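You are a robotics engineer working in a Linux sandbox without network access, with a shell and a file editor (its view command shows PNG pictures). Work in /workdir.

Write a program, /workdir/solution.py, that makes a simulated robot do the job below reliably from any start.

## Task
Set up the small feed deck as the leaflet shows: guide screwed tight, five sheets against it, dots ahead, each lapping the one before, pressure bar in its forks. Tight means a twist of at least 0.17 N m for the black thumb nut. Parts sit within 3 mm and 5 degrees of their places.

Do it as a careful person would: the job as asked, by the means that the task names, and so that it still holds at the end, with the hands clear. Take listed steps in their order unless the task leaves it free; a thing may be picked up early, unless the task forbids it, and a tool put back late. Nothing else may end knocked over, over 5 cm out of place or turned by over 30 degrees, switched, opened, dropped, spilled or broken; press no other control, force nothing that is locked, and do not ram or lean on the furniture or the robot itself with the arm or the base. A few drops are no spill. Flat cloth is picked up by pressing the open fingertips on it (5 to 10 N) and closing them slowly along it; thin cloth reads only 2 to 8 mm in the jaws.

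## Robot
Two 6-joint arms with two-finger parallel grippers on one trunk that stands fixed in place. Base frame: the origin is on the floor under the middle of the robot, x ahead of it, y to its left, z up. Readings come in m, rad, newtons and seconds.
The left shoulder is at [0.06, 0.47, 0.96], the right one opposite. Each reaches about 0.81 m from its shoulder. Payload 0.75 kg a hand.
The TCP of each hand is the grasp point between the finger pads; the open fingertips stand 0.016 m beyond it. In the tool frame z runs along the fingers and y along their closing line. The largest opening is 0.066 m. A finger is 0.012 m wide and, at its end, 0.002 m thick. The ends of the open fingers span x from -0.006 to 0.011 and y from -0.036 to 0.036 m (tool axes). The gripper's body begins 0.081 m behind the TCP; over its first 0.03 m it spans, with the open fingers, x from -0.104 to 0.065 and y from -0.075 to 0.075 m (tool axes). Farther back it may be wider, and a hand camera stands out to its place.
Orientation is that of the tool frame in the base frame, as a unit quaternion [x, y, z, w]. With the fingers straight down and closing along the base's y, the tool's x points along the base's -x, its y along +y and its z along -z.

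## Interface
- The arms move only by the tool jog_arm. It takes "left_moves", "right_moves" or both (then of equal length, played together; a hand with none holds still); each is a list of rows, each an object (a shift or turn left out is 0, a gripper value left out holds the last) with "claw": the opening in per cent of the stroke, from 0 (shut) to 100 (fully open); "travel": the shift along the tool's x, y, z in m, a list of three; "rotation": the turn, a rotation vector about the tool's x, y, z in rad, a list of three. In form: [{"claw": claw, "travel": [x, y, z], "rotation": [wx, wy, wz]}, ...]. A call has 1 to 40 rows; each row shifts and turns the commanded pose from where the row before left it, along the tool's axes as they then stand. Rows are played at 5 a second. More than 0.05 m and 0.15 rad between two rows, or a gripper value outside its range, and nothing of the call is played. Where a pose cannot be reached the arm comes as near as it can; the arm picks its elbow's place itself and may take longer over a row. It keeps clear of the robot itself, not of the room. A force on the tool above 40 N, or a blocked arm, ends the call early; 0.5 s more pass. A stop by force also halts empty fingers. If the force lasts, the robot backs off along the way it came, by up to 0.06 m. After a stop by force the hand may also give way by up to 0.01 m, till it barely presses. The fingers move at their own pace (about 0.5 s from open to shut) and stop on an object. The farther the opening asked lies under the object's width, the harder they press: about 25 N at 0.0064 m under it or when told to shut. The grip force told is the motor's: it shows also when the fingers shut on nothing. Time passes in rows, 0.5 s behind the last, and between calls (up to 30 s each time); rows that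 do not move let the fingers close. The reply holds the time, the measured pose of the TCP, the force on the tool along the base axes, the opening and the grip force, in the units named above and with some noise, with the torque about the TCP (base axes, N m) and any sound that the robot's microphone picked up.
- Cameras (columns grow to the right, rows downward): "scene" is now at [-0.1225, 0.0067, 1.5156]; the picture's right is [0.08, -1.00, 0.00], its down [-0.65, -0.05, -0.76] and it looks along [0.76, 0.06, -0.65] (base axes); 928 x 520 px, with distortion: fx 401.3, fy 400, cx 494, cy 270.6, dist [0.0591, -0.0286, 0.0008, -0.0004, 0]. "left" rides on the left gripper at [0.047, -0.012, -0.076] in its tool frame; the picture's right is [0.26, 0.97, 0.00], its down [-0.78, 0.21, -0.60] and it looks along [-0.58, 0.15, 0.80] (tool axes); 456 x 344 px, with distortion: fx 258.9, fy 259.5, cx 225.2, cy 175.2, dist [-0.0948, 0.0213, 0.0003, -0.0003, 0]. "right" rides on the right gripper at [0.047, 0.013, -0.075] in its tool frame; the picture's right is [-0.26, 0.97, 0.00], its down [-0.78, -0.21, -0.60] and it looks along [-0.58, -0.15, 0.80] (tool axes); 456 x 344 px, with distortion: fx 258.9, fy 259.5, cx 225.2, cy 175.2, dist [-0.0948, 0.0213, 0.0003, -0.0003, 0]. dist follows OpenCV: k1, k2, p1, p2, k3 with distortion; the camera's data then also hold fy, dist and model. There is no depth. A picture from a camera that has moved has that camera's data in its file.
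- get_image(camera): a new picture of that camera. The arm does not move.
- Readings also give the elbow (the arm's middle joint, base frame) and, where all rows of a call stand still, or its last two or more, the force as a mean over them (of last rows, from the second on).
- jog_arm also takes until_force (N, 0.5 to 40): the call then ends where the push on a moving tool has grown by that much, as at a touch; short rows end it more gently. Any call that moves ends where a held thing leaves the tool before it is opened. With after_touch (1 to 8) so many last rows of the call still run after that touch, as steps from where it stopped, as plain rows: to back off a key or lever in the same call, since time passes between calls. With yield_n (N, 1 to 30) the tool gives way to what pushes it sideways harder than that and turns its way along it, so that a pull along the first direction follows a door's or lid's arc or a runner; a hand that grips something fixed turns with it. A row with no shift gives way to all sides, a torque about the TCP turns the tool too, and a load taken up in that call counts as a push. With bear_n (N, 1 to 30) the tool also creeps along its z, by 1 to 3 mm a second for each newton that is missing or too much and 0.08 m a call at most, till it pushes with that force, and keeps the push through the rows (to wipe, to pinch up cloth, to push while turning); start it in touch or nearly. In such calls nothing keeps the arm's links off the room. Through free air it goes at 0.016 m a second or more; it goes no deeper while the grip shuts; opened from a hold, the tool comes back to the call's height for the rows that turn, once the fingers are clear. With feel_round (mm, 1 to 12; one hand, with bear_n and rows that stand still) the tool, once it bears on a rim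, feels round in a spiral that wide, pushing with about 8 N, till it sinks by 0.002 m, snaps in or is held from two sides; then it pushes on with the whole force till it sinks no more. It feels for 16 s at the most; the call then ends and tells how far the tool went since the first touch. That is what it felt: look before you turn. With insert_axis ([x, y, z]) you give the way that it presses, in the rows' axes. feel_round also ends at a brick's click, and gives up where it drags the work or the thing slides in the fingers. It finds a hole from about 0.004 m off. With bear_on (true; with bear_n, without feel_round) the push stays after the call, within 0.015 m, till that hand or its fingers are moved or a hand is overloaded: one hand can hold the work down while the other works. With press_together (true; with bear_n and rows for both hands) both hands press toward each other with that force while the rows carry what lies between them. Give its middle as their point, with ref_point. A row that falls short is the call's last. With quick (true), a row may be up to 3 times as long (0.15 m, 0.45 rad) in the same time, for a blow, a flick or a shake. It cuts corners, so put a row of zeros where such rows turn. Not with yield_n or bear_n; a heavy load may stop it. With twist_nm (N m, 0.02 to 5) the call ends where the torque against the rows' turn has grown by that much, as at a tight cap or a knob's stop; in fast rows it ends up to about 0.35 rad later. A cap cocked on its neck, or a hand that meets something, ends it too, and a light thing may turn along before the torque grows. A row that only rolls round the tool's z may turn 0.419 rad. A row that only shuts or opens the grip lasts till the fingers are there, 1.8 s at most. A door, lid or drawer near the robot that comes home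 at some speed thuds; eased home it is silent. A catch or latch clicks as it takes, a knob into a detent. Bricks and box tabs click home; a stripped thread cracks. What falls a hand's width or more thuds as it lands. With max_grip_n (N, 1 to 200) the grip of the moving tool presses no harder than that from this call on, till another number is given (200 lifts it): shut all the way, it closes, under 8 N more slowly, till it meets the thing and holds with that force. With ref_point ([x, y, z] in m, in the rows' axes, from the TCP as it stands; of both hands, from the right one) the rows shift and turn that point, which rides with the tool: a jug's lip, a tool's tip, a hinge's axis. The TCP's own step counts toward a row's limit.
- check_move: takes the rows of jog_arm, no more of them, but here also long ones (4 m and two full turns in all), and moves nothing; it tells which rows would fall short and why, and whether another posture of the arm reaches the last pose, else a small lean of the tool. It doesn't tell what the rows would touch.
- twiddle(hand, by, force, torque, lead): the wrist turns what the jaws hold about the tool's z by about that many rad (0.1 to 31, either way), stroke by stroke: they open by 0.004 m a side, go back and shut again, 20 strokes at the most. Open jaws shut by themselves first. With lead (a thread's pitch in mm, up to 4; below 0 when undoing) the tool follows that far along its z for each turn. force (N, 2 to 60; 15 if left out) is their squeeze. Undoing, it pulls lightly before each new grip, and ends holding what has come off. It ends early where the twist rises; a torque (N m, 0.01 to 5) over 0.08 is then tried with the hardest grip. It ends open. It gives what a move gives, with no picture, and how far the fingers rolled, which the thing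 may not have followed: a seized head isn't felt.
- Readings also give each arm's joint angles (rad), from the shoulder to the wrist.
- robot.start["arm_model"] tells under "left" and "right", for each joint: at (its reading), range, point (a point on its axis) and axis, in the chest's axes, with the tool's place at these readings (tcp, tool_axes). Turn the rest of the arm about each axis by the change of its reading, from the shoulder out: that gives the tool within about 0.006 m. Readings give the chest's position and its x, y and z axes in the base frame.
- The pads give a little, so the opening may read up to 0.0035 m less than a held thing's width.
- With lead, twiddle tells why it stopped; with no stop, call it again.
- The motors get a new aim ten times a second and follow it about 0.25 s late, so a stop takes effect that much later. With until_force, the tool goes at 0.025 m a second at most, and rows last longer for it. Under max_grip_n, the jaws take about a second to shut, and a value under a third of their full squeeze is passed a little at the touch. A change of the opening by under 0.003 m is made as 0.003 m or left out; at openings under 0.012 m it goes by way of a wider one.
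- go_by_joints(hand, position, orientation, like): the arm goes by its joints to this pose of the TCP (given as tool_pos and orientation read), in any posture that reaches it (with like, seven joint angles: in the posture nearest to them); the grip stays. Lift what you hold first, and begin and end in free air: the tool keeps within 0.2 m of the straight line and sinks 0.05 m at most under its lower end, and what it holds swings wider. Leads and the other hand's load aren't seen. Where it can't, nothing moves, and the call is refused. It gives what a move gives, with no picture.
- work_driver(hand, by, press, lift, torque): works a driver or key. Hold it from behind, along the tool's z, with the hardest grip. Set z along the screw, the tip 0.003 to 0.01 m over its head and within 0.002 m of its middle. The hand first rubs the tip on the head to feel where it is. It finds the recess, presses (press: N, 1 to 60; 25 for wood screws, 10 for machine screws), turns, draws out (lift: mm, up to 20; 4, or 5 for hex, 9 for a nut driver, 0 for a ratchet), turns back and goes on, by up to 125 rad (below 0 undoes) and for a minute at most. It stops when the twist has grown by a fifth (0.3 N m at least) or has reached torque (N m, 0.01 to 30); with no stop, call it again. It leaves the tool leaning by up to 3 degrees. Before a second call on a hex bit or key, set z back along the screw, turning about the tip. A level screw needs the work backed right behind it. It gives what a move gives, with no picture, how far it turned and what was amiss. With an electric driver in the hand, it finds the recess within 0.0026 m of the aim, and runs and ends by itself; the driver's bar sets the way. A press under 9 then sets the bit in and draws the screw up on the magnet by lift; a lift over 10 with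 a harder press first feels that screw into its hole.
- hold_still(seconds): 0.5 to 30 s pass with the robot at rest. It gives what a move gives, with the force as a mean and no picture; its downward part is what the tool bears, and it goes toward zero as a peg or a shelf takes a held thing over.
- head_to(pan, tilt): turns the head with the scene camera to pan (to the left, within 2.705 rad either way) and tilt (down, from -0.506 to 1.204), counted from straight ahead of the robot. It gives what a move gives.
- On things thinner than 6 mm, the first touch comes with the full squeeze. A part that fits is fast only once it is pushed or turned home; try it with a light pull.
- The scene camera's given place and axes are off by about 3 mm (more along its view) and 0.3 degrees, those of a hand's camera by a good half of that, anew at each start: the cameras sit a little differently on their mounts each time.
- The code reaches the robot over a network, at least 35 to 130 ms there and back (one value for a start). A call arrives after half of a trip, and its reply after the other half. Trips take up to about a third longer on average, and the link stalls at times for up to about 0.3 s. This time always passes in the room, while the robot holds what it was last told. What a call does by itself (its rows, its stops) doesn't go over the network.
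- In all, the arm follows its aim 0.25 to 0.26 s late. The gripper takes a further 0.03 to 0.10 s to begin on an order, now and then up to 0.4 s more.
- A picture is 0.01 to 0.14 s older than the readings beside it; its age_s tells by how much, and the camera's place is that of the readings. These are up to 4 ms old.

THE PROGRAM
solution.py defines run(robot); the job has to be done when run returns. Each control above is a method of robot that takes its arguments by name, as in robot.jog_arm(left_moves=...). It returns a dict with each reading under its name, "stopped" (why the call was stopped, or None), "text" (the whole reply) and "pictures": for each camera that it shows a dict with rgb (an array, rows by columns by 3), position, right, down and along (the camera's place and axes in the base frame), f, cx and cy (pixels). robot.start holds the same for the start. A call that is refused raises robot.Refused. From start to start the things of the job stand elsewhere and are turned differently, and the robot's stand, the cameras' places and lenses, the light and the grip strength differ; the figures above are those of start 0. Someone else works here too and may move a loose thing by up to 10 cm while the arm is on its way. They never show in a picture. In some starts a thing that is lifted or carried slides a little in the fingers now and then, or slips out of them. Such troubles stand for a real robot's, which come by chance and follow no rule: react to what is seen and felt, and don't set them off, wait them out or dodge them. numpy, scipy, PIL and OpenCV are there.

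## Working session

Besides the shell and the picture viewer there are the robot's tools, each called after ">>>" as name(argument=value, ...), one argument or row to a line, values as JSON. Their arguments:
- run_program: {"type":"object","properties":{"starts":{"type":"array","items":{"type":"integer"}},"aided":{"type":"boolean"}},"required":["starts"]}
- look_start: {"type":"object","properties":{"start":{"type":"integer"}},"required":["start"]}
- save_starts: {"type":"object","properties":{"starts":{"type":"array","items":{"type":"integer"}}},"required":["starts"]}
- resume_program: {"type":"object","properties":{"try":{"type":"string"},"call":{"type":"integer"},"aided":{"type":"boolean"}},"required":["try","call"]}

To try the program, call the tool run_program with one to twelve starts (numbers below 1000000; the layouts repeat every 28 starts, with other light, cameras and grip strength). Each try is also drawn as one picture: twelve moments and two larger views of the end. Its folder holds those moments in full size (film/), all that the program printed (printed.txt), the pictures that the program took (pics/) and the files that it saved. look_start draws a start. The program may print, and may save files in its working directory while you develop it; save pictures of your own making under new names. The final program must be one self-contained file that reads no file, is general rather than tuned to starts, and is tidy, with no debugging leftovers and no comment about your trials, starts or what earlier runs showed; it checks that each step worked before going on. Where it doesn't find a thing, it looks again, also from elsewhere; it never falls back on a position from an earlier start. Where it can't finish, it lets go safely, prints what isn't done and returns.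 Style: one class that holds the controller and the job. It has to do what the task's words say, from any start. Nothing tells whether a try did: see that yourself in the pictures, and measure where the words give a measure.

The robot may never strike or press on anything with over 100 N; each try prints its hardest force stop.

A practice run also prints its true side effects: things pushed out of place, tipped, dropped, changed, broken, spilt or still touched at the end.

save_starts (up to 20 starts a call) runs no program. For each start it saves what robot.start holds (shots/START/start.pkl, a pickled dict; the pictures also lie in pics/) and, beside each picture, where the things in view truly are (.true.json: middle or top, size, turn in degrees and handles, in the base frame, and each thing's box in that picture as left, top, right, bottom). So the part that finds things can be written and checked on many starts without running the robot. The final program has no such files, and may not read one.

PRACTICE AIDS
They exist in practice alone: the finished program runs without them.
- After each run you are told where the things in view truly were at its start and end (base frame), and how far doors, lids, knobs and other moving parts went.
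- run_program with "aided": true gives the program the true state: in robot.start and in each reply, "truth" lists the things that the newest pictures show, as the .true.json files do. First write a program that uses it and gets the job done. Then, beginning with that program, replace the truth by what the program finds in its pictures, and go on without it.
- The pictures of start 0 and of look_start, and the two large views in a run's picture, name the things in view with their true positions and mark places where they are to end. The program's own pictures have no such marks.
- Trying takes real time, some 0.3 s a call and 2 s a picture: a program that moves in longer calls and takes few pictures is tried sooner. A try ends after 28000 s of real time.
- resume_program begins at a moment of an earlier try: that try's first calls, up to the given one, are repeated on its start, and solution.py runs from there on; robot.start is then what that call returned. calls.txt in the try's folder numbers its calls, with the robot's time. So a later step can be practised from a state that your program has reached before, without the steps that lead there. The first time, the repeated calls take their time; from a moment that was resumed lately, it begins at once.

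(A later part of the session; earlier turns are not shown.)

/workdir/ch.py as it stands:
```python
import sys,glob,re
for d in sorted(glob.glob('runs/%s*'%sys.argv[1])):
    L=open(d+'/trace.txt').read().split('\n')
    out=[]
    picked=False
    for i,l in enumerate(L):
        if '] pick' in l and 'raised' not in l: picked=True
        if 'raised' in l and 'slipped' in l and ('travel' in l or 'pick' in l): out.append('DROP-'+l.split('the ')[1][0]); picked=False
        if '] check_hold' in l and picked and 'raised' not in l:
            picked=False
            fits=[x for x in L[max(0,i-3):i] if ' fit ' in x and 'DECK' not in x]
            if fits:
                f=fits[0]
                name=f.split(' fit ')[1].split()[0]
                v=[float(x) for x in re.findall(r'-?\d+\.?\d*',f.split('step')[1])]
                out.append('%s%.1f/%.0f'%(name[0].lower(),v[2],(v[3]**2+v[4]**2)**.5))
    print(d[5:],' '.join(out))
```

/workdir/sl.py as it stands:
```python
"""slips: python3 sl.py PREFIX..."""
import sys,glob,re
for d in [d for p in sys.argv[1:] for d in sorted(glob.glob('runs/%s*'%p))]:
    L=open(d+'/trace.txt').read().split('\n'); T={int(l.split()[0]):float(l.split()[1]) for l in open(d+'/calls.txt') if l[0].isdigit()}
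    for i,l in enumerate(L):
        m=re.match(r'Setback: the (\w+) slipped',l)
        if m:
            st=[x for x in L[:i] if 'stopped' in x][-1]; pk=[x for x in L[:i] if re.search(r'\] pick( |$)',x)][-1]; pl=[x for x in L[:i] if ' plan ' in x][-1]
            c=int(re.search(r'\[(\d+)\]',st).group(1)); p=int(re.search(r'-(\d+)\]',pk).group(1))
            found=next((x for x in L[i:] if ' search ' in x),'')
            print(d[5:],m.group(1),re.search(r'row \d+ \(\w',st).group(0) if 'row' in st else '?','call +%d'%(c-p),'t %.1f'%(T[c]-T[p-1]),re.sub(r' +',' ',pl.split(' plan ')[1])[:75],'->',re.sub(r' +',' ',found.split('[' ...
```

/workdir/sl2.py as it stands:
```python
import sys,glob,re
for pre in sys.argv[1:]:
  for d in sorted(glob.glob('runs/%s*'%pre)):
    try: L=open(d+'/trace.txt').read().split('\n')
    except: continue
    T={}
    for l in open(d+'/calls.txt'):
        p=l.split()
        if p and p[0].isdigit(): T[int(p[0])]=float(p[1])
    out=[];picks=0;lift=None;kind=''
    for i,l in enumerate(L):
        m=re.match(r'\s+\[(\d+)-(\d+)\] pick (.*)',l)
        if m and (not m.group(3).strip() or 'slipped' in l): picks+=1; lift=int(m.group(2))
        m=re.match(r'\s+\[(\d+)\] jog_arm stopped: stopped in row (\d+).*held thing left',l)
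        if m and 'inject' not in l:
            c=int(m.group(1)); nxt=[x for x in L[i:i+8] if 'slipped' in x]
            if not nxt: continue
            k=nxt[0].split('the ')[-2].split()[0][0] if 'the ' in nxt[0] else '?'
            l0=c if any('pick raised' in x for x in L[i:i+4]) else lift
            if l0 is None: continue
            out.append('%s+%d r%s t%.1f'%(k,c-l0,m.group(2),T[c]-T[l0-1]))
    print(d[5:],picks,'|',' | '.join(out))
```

>>> run_program(
  starts=[124,125,126,127,128,129,130,131,132,133,134,135],
)

```text
start 124: the program ran to its end; ended at 1492 s after 928 calls; force stops 0; side effects: none; picture: runs/062_start124/film.png
truly, at the start (base frame, m): small feed deck middle [0.575, -0.1, 0.774], turned -89.0 degrees; aluminium guide middle [0.572, -0.295, 0.746], turned -89.0 degrees; small tag sheet middle [0.509, 0.089, 0.746], turned 3.0 degrees; small tag sheet middle [0.508, 0.173, 0.746], turned 0.0 degrees; small tag sheet middle [0.507, 0.257, 0.746], turned 2.0 degrees; small tag sheet middle [0.688, 0.149, 0.746], turned -1.0 degrees; small tag sheet middle [0.687, 0.233, 0.746], turned 2.0 degrees; pressure bar middle [0.604, -0.449, 0.758], turned 1.0 degrees; black thumb nut middle [0.426, -0.425, 0.743], turned -171.0 degrees; black thumb nut middle [0.556, -0.397, 0.743], turned -51.0 degrees; feed deck board middle [0.68, -0.099, 0.742], turned -89.0 degrees
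truly, at the end (base frame, m): small feed deck middle [0.575, -0.1, 0.774], turned -89.0 degrees; aluminium guide middle [0.577, -0.022, 0.782], turned -89.0 degrees; small tag sheet middle [0.585, -0.13, 0.78], turned -89.0 degrees; small tag sheet middle [0.675, -0.129, 0.778], turned -89.0 degrees; small tag sheet middle [0.495, -0.131, 0.78], turned -89.0 degrees; small tag sheet middle [0.54, -0.131, 0.78], turned -89.0 degrees; small tag sheet middle [0.63, -0.13, 0.78], turned -90.0 degrees; pressure bar middle [0.682, -0.1, 0.802], turned -89.0 degrees; black thumb nut middle [0.496, -0.011, 0.782], turned -130.0 degrees; black thumb nut middle [0.621, -0.01, 0.782], turned -82.0 degrees; folded red t-shirt middle [0.531, -0.625, 0.761], turned -89.0 degrees; folded red t-shirt middle [0.53, -0.633, 0.74], turned -91.0 degrees
Setback: the right hand does not get where it should.
Setback: the sheet slipped out of the fingers.
done [12] 
calls 928 pictures 103 cpu 175 t 1492

start 125: the program ran to its end; ended at 1076 s after 516 calls; force stops 0; side effects: none; picture: runs/062_start125/film.png
truly, at the start (base frame, m): small feed deck middle [0.453, 0.004, 0.774], turned -91.0 degrees; aluminium guide middle [0.445, -0.191, 0.746], turned -91.0 degrees; small tag sheet middle [0.391, 0.194, 0.746], turned 1.0 degrees; small tag sheet middle [0.392, 0.278, 0.746], turned -2.0 degrees; small tag sheet middle [0.393, 0.362, 0.746], turned 0.0 degrees; small tag sheet middle [0.571, 0.25, 0.746], turned -3.0 degrees; small tag sheet middle [0.572, 0.334, 0.746], turned 0.0 degrees; pressure bar middle [0.473, -0.346, 0.758], turned -1.0 degrees; black thumb nut middle [0.328, -0.291, 0.743], turned 69.0 degrees; black thumb nut middle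 [0.547, -0.271, 0.743], turned -123.0 degrees; feed deck board middle [0.558, 0.002, 0.742], turned -91.0 degrees
truly, at the end (base frame, m): small feed deck middle [0.452, 0.004, 0.774], turned -91.0 degrees; aluminium guide middle [0.456, 0.083, 0.782], turned -91.0 degrees; small tag sheet middle [0.506, -0.026, 0.78], turned -91.0 degrees; small tag sheet middle [0.462, -0.028, 0.78], turned -91.0 degrees; small tag sheet middle [0.371, -0.024, 0.78], turned -90.0 degrees; small tag sheet middle [0.553, -0.026, 0.778], turned -91.0 degrees; small tag sheet middle [0.417, -0.024, 0.78], turned -91.0 degrees; pressure bar middle [0.56, 0.002, 0.802], turned -91.0 degrees; black thumb nut middle [0.376, 0.095, 0.782], turned 122.0 degrees; black thumb nut middle [0.501, 0.093, 0.782], turned 43.0 degrees; folded red t-shirt middle [0.431, -0.525, 0.761], turned -89.0 degrees; folded red t-shirt middle [0.43, -0.533, 0.74], turned -91.0 degrees
Setback: the guide sits askew in the fingers.
Setback: the nut does not lie at its place.
Setback: the sheet slipped out of the fingers.
done [12] 
calls 516 pictures 96 cpu 142 t 1076

start 126: the program ran to its end; ended at 1082 s after 517 calls; force stops 0; side effects: none; picture: runs/062_start126/film.png
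truly, at the start (base frame, m): small feed deck middle [0.476, -0.095, 0.774], turned -90.0 degrees; aluminium guide middle [0.47, -0.29, 0.746], turned -90.0 degrees; small tag sheet middle [0.412, 0.095, 0.746], turned 2.0 degrees; small tag sheet middle [0.413, 0.179, 0.746], turned -1.0 degrees; small tag sheet middle [0.413, 0.263, 0.746], turned 1.0 degrees; small tag sheet middle [0.593, 0.152, 0.746], turned -2.0 degrees; small tag sheet middle [0.593, 0.236, 0.746], turned 1.0 degrees; pressure bar middle [0.499, -0.444, 0.758], turned 0.0 degrees; black thumb nut middle [0.589, -0.379, 0.743], turned 115.0 degrees; black thumb nut middle [0.528, -0.383, 0.743], turned -7.0 degrees; feed deck board middle [0.581, -0.096, 0.742], turned -90.0 degrees
truly, at the end (base frame, m): small feed deck middle [0.476, -0.095, 0.774], turned -90.0 degrees; aluminium guide middle [0.479, -0.016, 0.782], turned -90.0 degrees; small tag sheet middle [0.44, -0.124, 0.78], turned -90.0 degrees; small tag sheet middle [0.531, -0.124, 0.78], turned -90.0 degrees; small tag sheet middle [0.395, -0.124, 0.78], turned -90.0 degrees; small tag sheet middle [0.486, -0.123, 0.78], turned -90.0 degrees; small tag sheet middle [0.576, -0.124, 0.778], turned -91.0 degrees; pressure bar middle [0.583, -0.096, 0.803], turned -91.0 degrees; black thumb nut middle [0.524, -0.005, 0.782], turned 139.0 degrees; black thumb nut middle [0.399, -0.004, 0.782], turned -10.0 degrees; folded red t-shirt middle [0.481, -0.625, 0.761], turned -89.0 degrees; folded red t-shirt middle [0.48, -0.633, 0.74], turned -91.0 degrees
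done [12] 
calls 517 pictures 81 cpu 142 t 1082

start 127: the program ran to its end; ended at 1230 s after 563 calls; force stops 0; side effects: none; picture: runs/062_start127/film.png
truly, at the start (base frame, m): small feed deck middle [0.377, 0.05, 0.774], turned -90.0 degrees; aluminium guide middle [0.372, -0.145, 0.746], turned -90.0 degrees; small tag sheet middle [0.312, 0.24, 0.746], turned 2.0 degrees; small tag sheet middle [0.312, 0.324, 0.746], turned -1.0 degrees; small tag sheet middle [0.312, 0.408, 0.746], turned 1.0 degrees; small tag sheet middle [0.492, 0.298, 0.746], turned -2.0 degrees; small tag sheet middle [0.492, 0.382, 0.746], turned 1.0 degrees; pressure bar middle [0.402, -0.299, 0.758], turned 0.0 degrees; black thumb nut middle [0.455, -0.213, 0.743], turned -162.0 degrees; black thumb nut middle [0.213, -0.151, 0.743], turned 168.0 degrees; feed deck board middle [0.482, 0.05, 0.742], turned -90.0 degrees; feed deck leaflet middle [0.658, 0.05, 0.869], turned -90.0 degrees
truly, at the end (base frame, m): small feed deck middle [0.377, 0.05, 0.774], turned -90.0 degrees; aluminium guide middle [0.379, 0.128, 0.782], turned -90.0 degrees; small tag sheet middle [0.297, 0.021, 0.78], turned -90.0 degrees; small tag sheet middle [0.342, 0.02, 0.78], turned -90.0 degrees; small tag sheet middle [0.387, 0.02, 0.78], turned -90.0 degrees; small tag sheet middle [0.432, 0.02, 0.78], turned -90.0 degrees; small tag sheet middle [0.477, 0.02, 0.778], turned -90.0 degrees; pressure bar middle [0.483, 0.051, 0.802], turned -90.0 degrees; black thumb nut middle [0.424, 0.14, 0.782], turned -169.0 degrees; black thumb nut middle [0.299, 0.14, 0.782], turned 86.0 degrees; folded red t-shirt middle [0.381, -0.475, 0.761], turned -89.0 degrees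; folded red t-shirt middle [0.38, -0.483, 0.74], turned -91.0 degrees
Setback: the guide is not where it should be.
Setback: the guide is held up on its way down.
Setback: the sheet slipped out of the fingers.
Setback: the sheet slipped out of the fingers.
Setback: the sheet slipped out of the fingers.
done [12] 
calls 563 pictures 109 cpu 205 t 1230

start 128: the program ran to its end; ended at 1209 s after 660 calls; force stops 0; side effects: none; picture: runs/062_start128/film.png
truly, at the start (base frame, m): small feed deck middle [0.493, 0.052, 0.774], turned -89.0 degrees; aluminium guide middle [0.493, -0.143, 0.746], turned -89.0 degrees; small tag sheet middle [0.423, 0.24, 0.746], turned 3.0 degrees; small tag sheet middle [0.421, 0.324, 0.746], turned 0.0 degrees; small tag sheet middle [0.419, 0.408, 0.746], turned 2.0 degrees; small tag sheet middle [0.602, 0.303, 0.746], turned -1.0 degrees; small tag sheet middle [0.599, 0.386, 0.746], turned 2.0 degrees; pressure bar middle [0.587, -0.296, 0.758], turned -4.0 degrees; black thumb nut middle [0.596, -0.227, 0.743], turned -91.0 degrees; black thumb nut middle [0.644, -0.208, 0.743], turned -27.0 degrees; folded red t-shirt middle [0.481, -0.475, 0.761], turned -89.0 degrees; folded red t-shirt middle [0.48, -0.483, 0.74], turned -91.0 degrees; feed deck board middle [0.598, 0.054, 0.742], turned -89.0 degrees
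truly, at the end (base frame, m): small feed deck middle [0.493, 0.052, 0.774], turned -89.0 degrees; aluminium guide middle [0.494, 0.13, 0.782], turned -88.0 degrees; small tag sheet middle [0.548, 0.024, 0.78], turned -89.0 degrees; small tag sheet middle [0.502, 0.023, 0.78], turned -88.0 degrees; small tag sheet middle [0.458, 0.022, 0.78], turned -88.0 degrees; small tag sheet middle [0.593, 0.026, 0.778], turned -89.0 degrees; small tag sheet middle [0.413, 0.02, 0.78], turned -88.0 degrees; pressure bar middle [0.599, 0.055, 0.802], turned -89.0 degrees; black thumb nut middle [0.538, 0.143, 0.782], turned -68.0 degrees; black thumb nut middle [0.413, 0.14, 0.782], turned 26.0 degrees; folded red t-shirt middle [0.481, -0.475, 0.761], turned -89.0 degrees; folded red t-shirt middle [0.48, -0.483, 0.74], turned -91.0 degrees
Setback: the left hand does not get where it should.
Setback: the sheet slipped out of the fingers.
Setback: the bar does not lie at its place.
done [12] 
calls 660 pictures 114 cpu 169 t 1209

start 129: the program ran to its end; ended at 988 s after 458 calls; force stops 0; side effects: none; picture: runs/062_start129/film.png
truly, at the start (base frame, m): small feed deck middle [0.377, 0.0, 0.774], turned -90.0 degrees; aluminium guide middle [0.372, -0.195, 0.746], turned -90.0 degrees; small tag sheet middle [0.312, 0.19, 0.746], turned 2.0 degrees; small tag sheet middle [0.312, 0.274, 0.746], turned -1.0 degrees; small tag sheet middle [0.312, 0.358, 0.746], turned 1.0 degrees; small tag sheet middle [0.492, 0.248, 0.746], turned -2.0 degrees; small tag sheet middle [0.492, 0.332, 0.746], turned 1.0 degrees; pressure bar middle [0.402, -0.349, 0.758], turned 0.0 degrees; black thumb nut middle [0.471, -0.288, 0.743], turned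 28.0 degrees; black thumb nut middle [0.518, -0.182, 0.743], turned -121.0 degrees; feed deck board middle [0.482, 0.0, 0.742], turned -90.0 degrees; feed deck leaflet middle [0.658, 0.0, 0.869], turned -90.0 degrees
truly, at the end (base frame, m): small feed deck middle [0.377, 0.0, 0.774], turned -90.0 degrees; aluminium guide middle [0.379, 0.079, 0.782], turned -90.0 degrees; small tag sheet middle [0.386, -0.03, 0.78], turned -90.0 degrees; small tag sheet middle [0.477, -0.028, 0.778], turned -90.0 degrees; small tag sheet middle [0.342, -0.031, 0.78], turned -90.0 degrees; small tag sheet middle [0.296, -0.03, 0.78], turned -90.0 degrees; small tag sheet middle [0.432, -0.03, 0.78], turned -90.0 degrees; pressure bar middle [0.483, 0.0, 0.802], turned -90.0 degrees; black thumb nut middle [0.299, 0.09, 0.782], turned 81.0 degrees; black thumb nut middle [0.424, 0.09, 0.782], turned -130.0 degrees; folded red t-shirt middle [0.381, -0.525, 0.761], turned -89.0 degrees; folded red t-shirt middle [0.38, -0.533, 0.74], turned -91.0 degrees
Setback: the sheet slipped out of the fingers.
done [12] 
calls 458 pictures 81 cpu 119 t 988

start 130: the program ran to its end; ended at 1132 s after 558 calls; force stops 0; side effects: none; picture: runs/062_start130/film.png
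truly, at the start (base frame, m): small feed deck middle [0.493, -0.145, 0.774], turned -90.0 degrees; aluminium guide middle [0.488, -0.34, 0.746], turned -90.0 degrees; small tag sheet middle [0.429, 0.045, 0.746], turned 2.0 degrees; small tag sheet middle [0.429, 0.129, 0.746], turned -1.0 degrees; small tag sheet middle [0.429, 0.213, 0.746], turned 1.0 degrees; small tag sheet middle [0.609, 0.103, 0.746], turned -2.0 degrees; small tag sheet middle [0.609, 0.187, 0.746], turned 1.0 degrees; pressure bar middle [0.556, -0.495, 0.758], turned 179.0 degrees; black thumb nut middle [0.533, -0.425, 0.743], turned 86.0 degrees; black thumb nut middle [0.605, -0.406, 0.743], turned -3.0 degrees; feed deck board middle [0.598, -0.145, 0.742], turned -90.0 degrees
truly, at the end (base frame, m): small feed deck middle [0.493, -0.145, 0.774], turned -90.0 degrees; aluminium guide middle [0.496, -0.067, 0.782], turned -90.0 degrees; small tag sheet middle [0.592, -0.175, 0.778], turned -90.0 degrees; small tag sheet middle [0.458, -0.175, 0.78], turned -90.0 degrees; small tag sheet middle [0.415, -0.175, 0.78], turned -92.0 degrees; small tag sheet middle [0.547, -0.175, 0.78], turned -90.0 degrees; small tag sheet middle [0.502, -0.175, 0.78], turned -91.0 degrees; pressure bar middle [0.599, -0.147, 0.802], turned -90.0 degrees; black thumb nut middle [0.541, -0.055, 0.782], turned 125.0 degrees; black thumb nut middle [0.416, -0.055, 0.782], turned -8.0 degrees; folded red t-shirt middle [0.481, -0.675, 0.761], turned -89.0 degrees; folded red t-shirt middle [0.48, -0.683, 0.74], turned -91.0 degrees
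Setback: the sheet does not lie at its place.
done [12] 
calls 558 pictures 95 cpu 168 t 1132

start 131: the program ran to its end; ended at 996 s after 482 calls; force stops 0; side effects: none; picture: runs/062_start131/film.png
truly, at the start (base frame, m): small feed deck middle [0.427, -0.05, 0.774], turned -90.0 degrees; aluminium guide middle [0.422, -0.245, 0.746], turned -90.0 degrees; small tag sheet middle [0.362, 0.14, 0.746], turned 2.0 degrees; small tag sheet middle [0.362, 0.224, 0.746], turned -1.0 degrees; small tag sheet middle [0.362, 0.308, 0.746], turned 1.0 degrees; small tag sheet middle [0.542, 0.198, 0.746], turned -2.0 degrees; small tag sheet middle [0.542, 0.282, 0.746], turned 1.0 degrees; pressure bar middle [0.452, -0.399, 0.758], turned 0.0 degrees; black thumb nut middle [0.505, -0.334, 0.743], turned -106.0 degrees; black thumb nut middle [0.584, -0.3, 0.743], turned -174.0 degrees; feed deck board middle [0.532, -0.05, 0.742], turned -90.0 degrees; feed deck leaflet middle [0.708, -0.05, 0.869], turned -90.0 degrees
truly, at the end (base frame, m): small feed deck middle [0.427, -0.05, 0.774], turned -90.0 degrees; aluminium guide middle [0.428, 0.029, 0.782], turned -89.0 degrees; small tag sheet middle [0.437, -0.079, 0.78], turned -90.0 degrees; small tag sheet middle [0.392, -0.08, 0.78], turned -90.0 degrees; small tag sheet middle [0.347, -0.08, 0.78], turned -90.0 degrees; small tag sheet middle [0.527, -0.078, 0.778], turned -90.0 degrees; small tag sheet middle [0.482, -0.079, 0.78], turned -90.0 degrees; pressure bar middle [0.533, -0.05, 0.802], turned -90.0 degrees; black thumb nut middle [0.349, 0.04, 0.782], turned -110.0 degrees; black thumb nut middle [0.474, 0.04, 0.782], turned -134.0 degrees; folded red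 t-shirt middle [0.431, -0.575, 0.761], turned -89.0 degrees; folded red t-shirt middle [0.43, -0.583, 0.74], turned -91.0 degrees
done [12] 
calls 482 pictures 73 cpu 119 t 996

start 132: the program ran to its end; ended at 1109 s after 546 calls; force stops 0; side effects: none; picture: runs/062_start132/film.png
truly, at the start (base frame, m): small feed deck middle [0.441, -0.044, 0.774], turned -91.0 degrees; aluminium guide middle [0.433, -0.239, 0.746], turned -91.0 degrees; small tag sheet middle [0.379, 0.147, 0.746], turned 1.0 degrees; small tag sheet middle [0.38, 0.231, 0.746], turned -2.0 degrees; small tag sheet middle [0.382, 0.315, 0.746], turned 0.0 degrees; small tag sheet middle [0.56, 0.202, 0.746], turned -3.0 degrees; small tag sheet middle [0.561, 0.286, 0.746], turned 0.0 degrees; pressure bar middle [0.46, -0.393, 0.758], turned -1.0 degrees; black thumb nut middle [0.272, -0.354, 0.743], turned 98.0 degrees; black thumb nut middle [0.59, -0.274, 0.743], turned 54.0 degrees; feed deck board middle [0.546, -0.046, 0.742], turned -91.0 degrees; feed deck leaflet middle [0.722, -0.048, 0.869], turned -91.0 degrees
truly, at the end (base frame, m): small feed deck middle [0.441, -0.044, 0.774], turned -91.0 degrees; aluminium guide middle [0.444, 0.035, 0.782], turned -90.0 degrees; small tag sheet middle [0.45, -0.073, 0.78], turned -90.0 degrees; small tag sheet middle [0.405, -0.073, 0.78], turned -91.0 degrees; small tag sheet middle [0.361, -0.072, 0.78], turned -91.0 degrees; small tag sheet middle [0.541, -0.075, 0.778], turned -91.0 degrees; small tag sheet middle [0.494, -0.075, 0.78], turned -91.0 degrees; pressure bar middle [0.549, -0.047, 0.802], turned -91.0 degrees; black thumb nut middle [0.364, 0.047, 0.782], turned 34.0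 degrees; black thumb nut middle [0.489, 0.045, 0.782], turned 88.0 degrees; folded red t-shirt middle [0.431, -0.575, 0.761], turned -89.0 degrees; folded red t-shirt middle [0.43, -0.583, 0.74], turned -91.0 degrees
Setback: the sheet slipped out of the fingers.
Setback: the sheet slipped out of the fingers.
Setback: the sheet slipped out of the fingers.
done [12] 
calls 546 pictures 95 cpu 166 t 1108

start 133: the program ran to its end; ended at 1002 s after 496 calls; force stops 0; side effects: none; picture: runs/062_start133/film.png
truly, at the start (base frame, m): small feed deck middle [0.482, 0.057, 0.774], turned -91.0 degrees; aluminium guide middle [0.473, -0.138, 0.746], turned -91.0 degrees; small tag sheet middle [0.42, 0.248, 0.746], turned 1.0 degrees; small tag sheet middle [0.421, 0.332, 0.746], turned -2.0 degrees; small tag sheet middle [0.423, 0.416, 0.746], turned 0.0 degrees; small tag sheet middle [0.601, 0.303, 0.746], turned -3.0 degrees; small tag sheet middle [0.602, 0.387, 0.746], turned 0.0 degrees; pressure bar middle [0.501, -0.292, 0.758], turned -1.0 degrees; black thumb nut middle [0.638, -0.233, 0.743], turned -155.0 degrees; black thumb nut middle [0.379, -0.228, 0.743], turned -43.0 degrees; feed deck board middle [0.587, 0.055, 0.742], turned -91.0 degrees; feed deck leaflet middle [0.762, 0.053, 0.869], turned -91.0 degrees
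truly, at the end (base frame, m): small feed deck middle [0.481, 0.057, 0.774], turned -91.0 degrees; aluminium guide middle [0.485, 0.136, 0.782], turned -91.0 degrees; small tag sheet middle [0.536, 0.028, 0.78], turned -90.0 degrees; small tag sheet middle [0.491, 0.028, 0.78], turned -91.0 degrees; small tag sheet middle [0.402, 0.029, 0.78], turned -91.0 degrees; small tag sheet middle [0.581, 0.026, 0.778], turned -91.0 degrees; small tag sheet middle [0.447, 0.028, 0.78], turned -91.0 degrees; pressure bar middle [0.589, 0.054, 0.803], turned -91.0 degrees; black thumb nut middle [0.405, 0.149, 0.782], turned -111.0 degrees; black thumb nut middle [0.53, 0.147, 0.782], turned -2.0 degrees; folded red t-shirt middle [0.481, -0.475, 0.761], turned -89.0 degrees; folded red t-shirt middle [0.48, -0.483, 0.74], turned -91.0 degrees
done [12] 
calls 496 pictures 82 cpu 122 t 1002

start 134: the program ran to its end; ended at 998 s after 476 calls; force stops 0; side effects: none; picture: runs/062_start134/film.png
truly, at the start (base frame, m): small feed deck middle [0.451, -0.041, 0.774], turned -92.0 degrees; aluminium guide middle [0.44, -0.236, 0.746], turned -92.0 degrees; small tag sheet middle [0.392, 0.151, 0.746], turned 0.0 degrees; small tag sheet middle [0.394, 0.235, 0.746], turned -3.0 degrees; small tag sheet middle [0.397, 0.319, 0.746], turned -1.0 degrees; small tag sheet middle [0.574, 0.203, 0.746], turned -4.0 degrees; small tag sheet middle [0.576, 0.287, 0.746], turned -1.0 degrees; pressure bar middle [0.465, -0.39, 0.758], turned -2.0 degrees; black thumb nut middle [0.286, -0.342, 0.743], turned 179.0 degrees; black thumb nut middle [0.562, -0.301, 0.743], turned -6.0 degrees; feed deck board middle [0.556, -0.044, 0.742], turned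 -92.0 degrees; feed deck leaflet middle [0.732, -0.05, 0.869], turned -92.0 degrees
truly, at the end (base frame, m): small feed deck middle [0.451, -0.041, 0.774], turned -92.0 degrees; aluminium guide middle [0.456, 0.038, 0.782], turned -92.0 degrees; small tag sheet middle [0.46, -0.07, 0.78], turned -91.0 degrees; small tag sheet middle [0.414, -0.068, 0.78], turned -92.0 degrees; small tag sheet middle [0.369, -0.067, 0.78], turned -92.0 degrees; small tag sheet middle [0.55, -0.073, 0.778], turned -91.0 degrees; small tag sheet middle [0.504, -0.072, 0.78], turned -92.0 degrees; pressure bar middle [0.558, -0.046, 0.802], turned -92.0 degrees; black thumb nut middle [0.376, 0.052, 0.782], turned -97.0 degrees; black thumb nut middle [0.501, 0.048, 0.782], turned 24.0 degrees; folded red t-shirt middle [0.431, -0.575, 0.761], turned -89.0 degrees; folded red t-shirt middle [0.43, -0.583, 0.74], turned -91.0 degrees
Setback: the nut slipped out of the fingers.
done [12] 
calls 476 pictures 79 cpu 136 t 998

start 135: the program ran to its end; ended at 1238 s after 627 calls; force stops 0; side effects: none; picture: runs/062_start135/film.png
truly, at the start (base frame, m): small feed deck middle [0.527, -0.05, 0.774], turned -90.0 degrees; aluminium guide middle [0.522, -0.245, 0.746], turned -90.0 degrees; small tag sheet middle [0.462, 0.14, 0.746], turned 2.0 degrees; small tag sheet middle [0.462, 0.224, 0.746], turned -1.0 degrees; small tag sheet middle [0.462, 0.308, 0.746], turned 1.0 degrees; small tag sheet middle [0.642, 0.198, 0.746], turned -2.0 degrees; small tag sheet middle [0.642, 0.282, 0.746], turned 1.0 degrees; pressure bar middle [0.552, -0.399, 0.758], turned 0.0 degrees; black thumb nut middle [0.369, -0.262, 0.743], turned 38.0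 degrees; black thumb nut middle [0.494, -0.328, 0.743], turned 109.0 degrees; feed deck board middle [0.632, -0.05, 0.742], turned -90.0 degrees
truly, at the end (base frame, m): small feed deck middle [0.527, -0.05, 0.774], turned -90.0 degrees; aluminium guide middle [0.529, 0.028, 0.782], turned -90.0 degrees; small tag sheet middle [0.492, -0.08, 0.78], turned -90.0 degrees; small tag sheet middle [0.626, -0.079, 0.778], turned -90.0 degrees; small tag sheet middle [0.446, -0.081, 0.78], turned -90.0 degrees; small tag sheet middle [0.536, -0.081, 0.78], turned -91.0 degrees; small tag sheet middle [0.583, -0.079, 0.78], turned -90.0 degrees; pressure bar middle [0.634, -0.05, 0.802], turned -90.0 degrees; black thumb nut middle [0.449, 0.04, 0.782], turned -85.0 degrees; black thumb nut middle [0.574, 0.04, 0.782], turned 82.0 degrees; folded red t-shirt middle [0.531, -0.575, 0.761], turned -89.0 degrees; folded red t-shirt middle [0.53, -0.583, 0.74], turned -91.0 degrees
Setback: the nut is no longer under the hand.
Setback: the sheet slipped out of the fingers.
done [12] 
calls 627 pictures 97 cpu 208 t 1238
```

```bash
cd /workdir
mkdir -p old/v7 && cp core.py shapes.py arm.py kinds.py job?.py main.py old/v7/; python3 sl2.py 062; python3 ch.py 062; python3 sl.py 062 | cut -c1-60,100-220
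```

```text
062_start124 15 | s+0 r4 t2.0
062_start125 12 | s+1 r12 t5.0
062_start126 11 | 
062_start127 13 | s+1 r9 t4.6 | s+1 r1 t2.5 | s+1 r15 t5.9
062_start128 15 | s+3 r1 t7.1
062_start129 10 | s+1 r10 t4.6
062_start130 12 | 
062_start131 9 | 
062_start132 12 | s+1 r6 t3.8 | s+1 r4 t3.6 | s+1 r7 t4.2
062_start133 11 | 
062_start134 10 | 
062_start135 12 | s+1 r21 t6.5
062_start124 g0.2/1 n-0.5/0 n-0.7/0 s0.4/0 s-0.3/0 s0.5/0 s0.3/0 s-0.2/0 s0.7/0 DROP-s s-0.1/0 s0.3/0 s-0.4/0 b-0.6/1
062_start125 g0.1/1 g-0.2/0 n0.1/2 n-1.0/0 n-0.4/0 s0.9/0 s0.8/0 s0.5/0 s0.4/0 DROP-s s0.6/0 b-3.7/3
062_start126 g-0.1/1 n-0.3/1 n-0.5/1 s-0.7/1 s-0.3/0 s-0.4/0 s-0.4/0 s-0.0/0 s0.9/0 s-0.6/3 b0.2/0
062_start127 g-0.1/0 g0.4/1 n-0.6/0 n0.7/0 s0.8/0 DROP-s DROP-s s0.5/0 s-1.7/1 DROP-s s0.5/0 s0.6/0 b0.3/1
062_start128 g-0.4/1 g-0.2/3 n-0.2/0 n-0.5/1 n-0.1/1 s0.0/0 s0.1/0 s-1.7/0 DROP-s s0.1/0 s0.6/0 s0.9/0 b0.1/0 b-4.0/1 b-0.1/0
062_start129 g-0.2/2 n-0.5/0 n-0.7/0 s-3.4/0 DROP-s s-2.9/0 s0.3/0 s0.6/0 s0.4/0 b-0.9/0
062_start130 g-0.0/1 n-0.1/0 n-0.8/0 s0.0/0 s1.0/0 s-0.6/0 s0.4/0 s-0.3/0 s0.5/0 s0.4/0 s-0.2/0 b-0.6/0
062_start131 g0.1/3 n0.1/0 n-0.3/1 s1.2/1 s-0.0/1 s0.8/0 s1.0/0 s0.9/0 b-0.3/0
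062_start132 g0.1/0 n0.7/0 n-0.8/0 s-1.6/3 s0.1/0 s0.1/0 DROP-s DROP-s DROP-s s0.4/0 s0.5/0 b-4.7/2
062_start133 g-0.1/1 g-0.0/0 n-0.4/1 n-1.2/1 n-0.1/0 s0.4/0 s0.5/0 s0.4/0 s0.4/0 s-3.3/1 b-4.1/2
062_start134 g0.1/3 n0.4/0 DROP-n n0.2/0 s-0.1/4 s0.2/1 s-0.0/0 s1.0/0 s0.5/0 b-6.2/1
062_start135 g-0.3/1 n0.6/0 n-0.9/0 s0.1/0 s0.3/1 s0.8/1 s1.1/1 s-0.1/0 s0.2/0 DROP-s s0.4/1 b-0.5/1
062_start124 sheet row 4 (l call +0 t 2.0 left cost 8.7 stag ] end [-100.41 -3 -> 121.33 243.51 9.05 0.04 -0.44 -0.44]
062_start125 sheet row 12 (l call +1 t 5.0 left cost 0.4 sta] end [-80.1 -29.8  -> -67.37 227.87 8.9 0.05 -0.15 -32.49]
062_start127 sheet row 9 (l call +1 t 4.6 left cost 0.4 stag end [ 54.9 -29.8  -> -56.89 237.61 10.76 -2.41 -0.58 -12.84]
062_start127 sheet row 1 (l call +1 t 2.5 left cost 0.4 stag end [ 54.9 -29.8  -> 116.06 247.61 8.99 -0.01 -0.27 -2.7 ]
062_start127 sheet row 15 (l call +1 t 5.9 left cost 8.2 sta] end [-34.86 -29.8 -> -46.27 51.57 57.35 0.08 -0.19 -68.14]
062_start128 sheet row 1 (l call +3 t 7.1 left cost 0.7 stag0. ] end [ 9.9 -29 ->  10.53 -23.73 50.03 6.69 0.92 -90.75]
062_start129 sheet row 10 (l call +1 t 4.6 left cost 0.5 sta 0. ] end [ 54.9 -2 -> 114.81 331.45 8.86 -0.05 -0.08 1.21]
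062_start132 sheet row 6 (l call +1 t 3.8 left cost 0.7 stag0. ] end [-35.1 -2 -> -66.1 278.34 10.21 -1.45 -0.06 0. ]
062_start132 sheet row 4 (l call +1 t 3.6 left cost 0.7 stag0. ] end [-35.1 -2 -> -67.29 277.91 10.32 -1.44 -0.12 0.08]
062_start132 sheet row 7 (l call +1 t 4.2 left cost 0.7 stag0. ] end [-35.1 -2 -> -65.14 277.63 10.32 -1.62 -0.24 1.26]
062_start134 nut row 7 (l call +-22 t -27.8 right cost 0.5 s. 0. ] end [-77.6 90 -> -153.95 -304.84 0.01 -0.03 0.1 0. ]
062_start135 sheet row 21 (l call +1 t 6.5 left cost 1.2 sta0. ] end [-80.1 -29 -> -78.26 -16.43 51.68 4.37 4.07 -89.81]
```

```bash
cd /workdir && cat build.sh && wc -l core.py shapes.py arm.py kinds.py job1.py job2.py job3.py main.py && ls runs | tail -15
```

```text
#!/bin/sh
# usage: build.sh exp.py  (dev build)   |   build.sh (final build)
cd /workdir
cat core.py shapes.py arm.py kinds.py job[0-9].py > vision.py
if [ -n "$1" ]; then cat vision.py devlib.py "$@" > solution.py; else cat vision.py main.py > solution.py; fi
python3 -c "import ast;ast.parse(open('solution.py').read())" && wc -l solution.py
  446 core.py
   65 shapes.py
  132 arm.py
   83 kinds.py
  380 job1.py
  448 job2.py
  281 job3.py
    4 main.py
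 1839 total
061_start20
061_start26
061_start3
062_start124
062_start125
062_start126
062_start127
062_start128
062_start129
062_start130
062_start131
062_start132
062_start133
062_start134
062_start135
```

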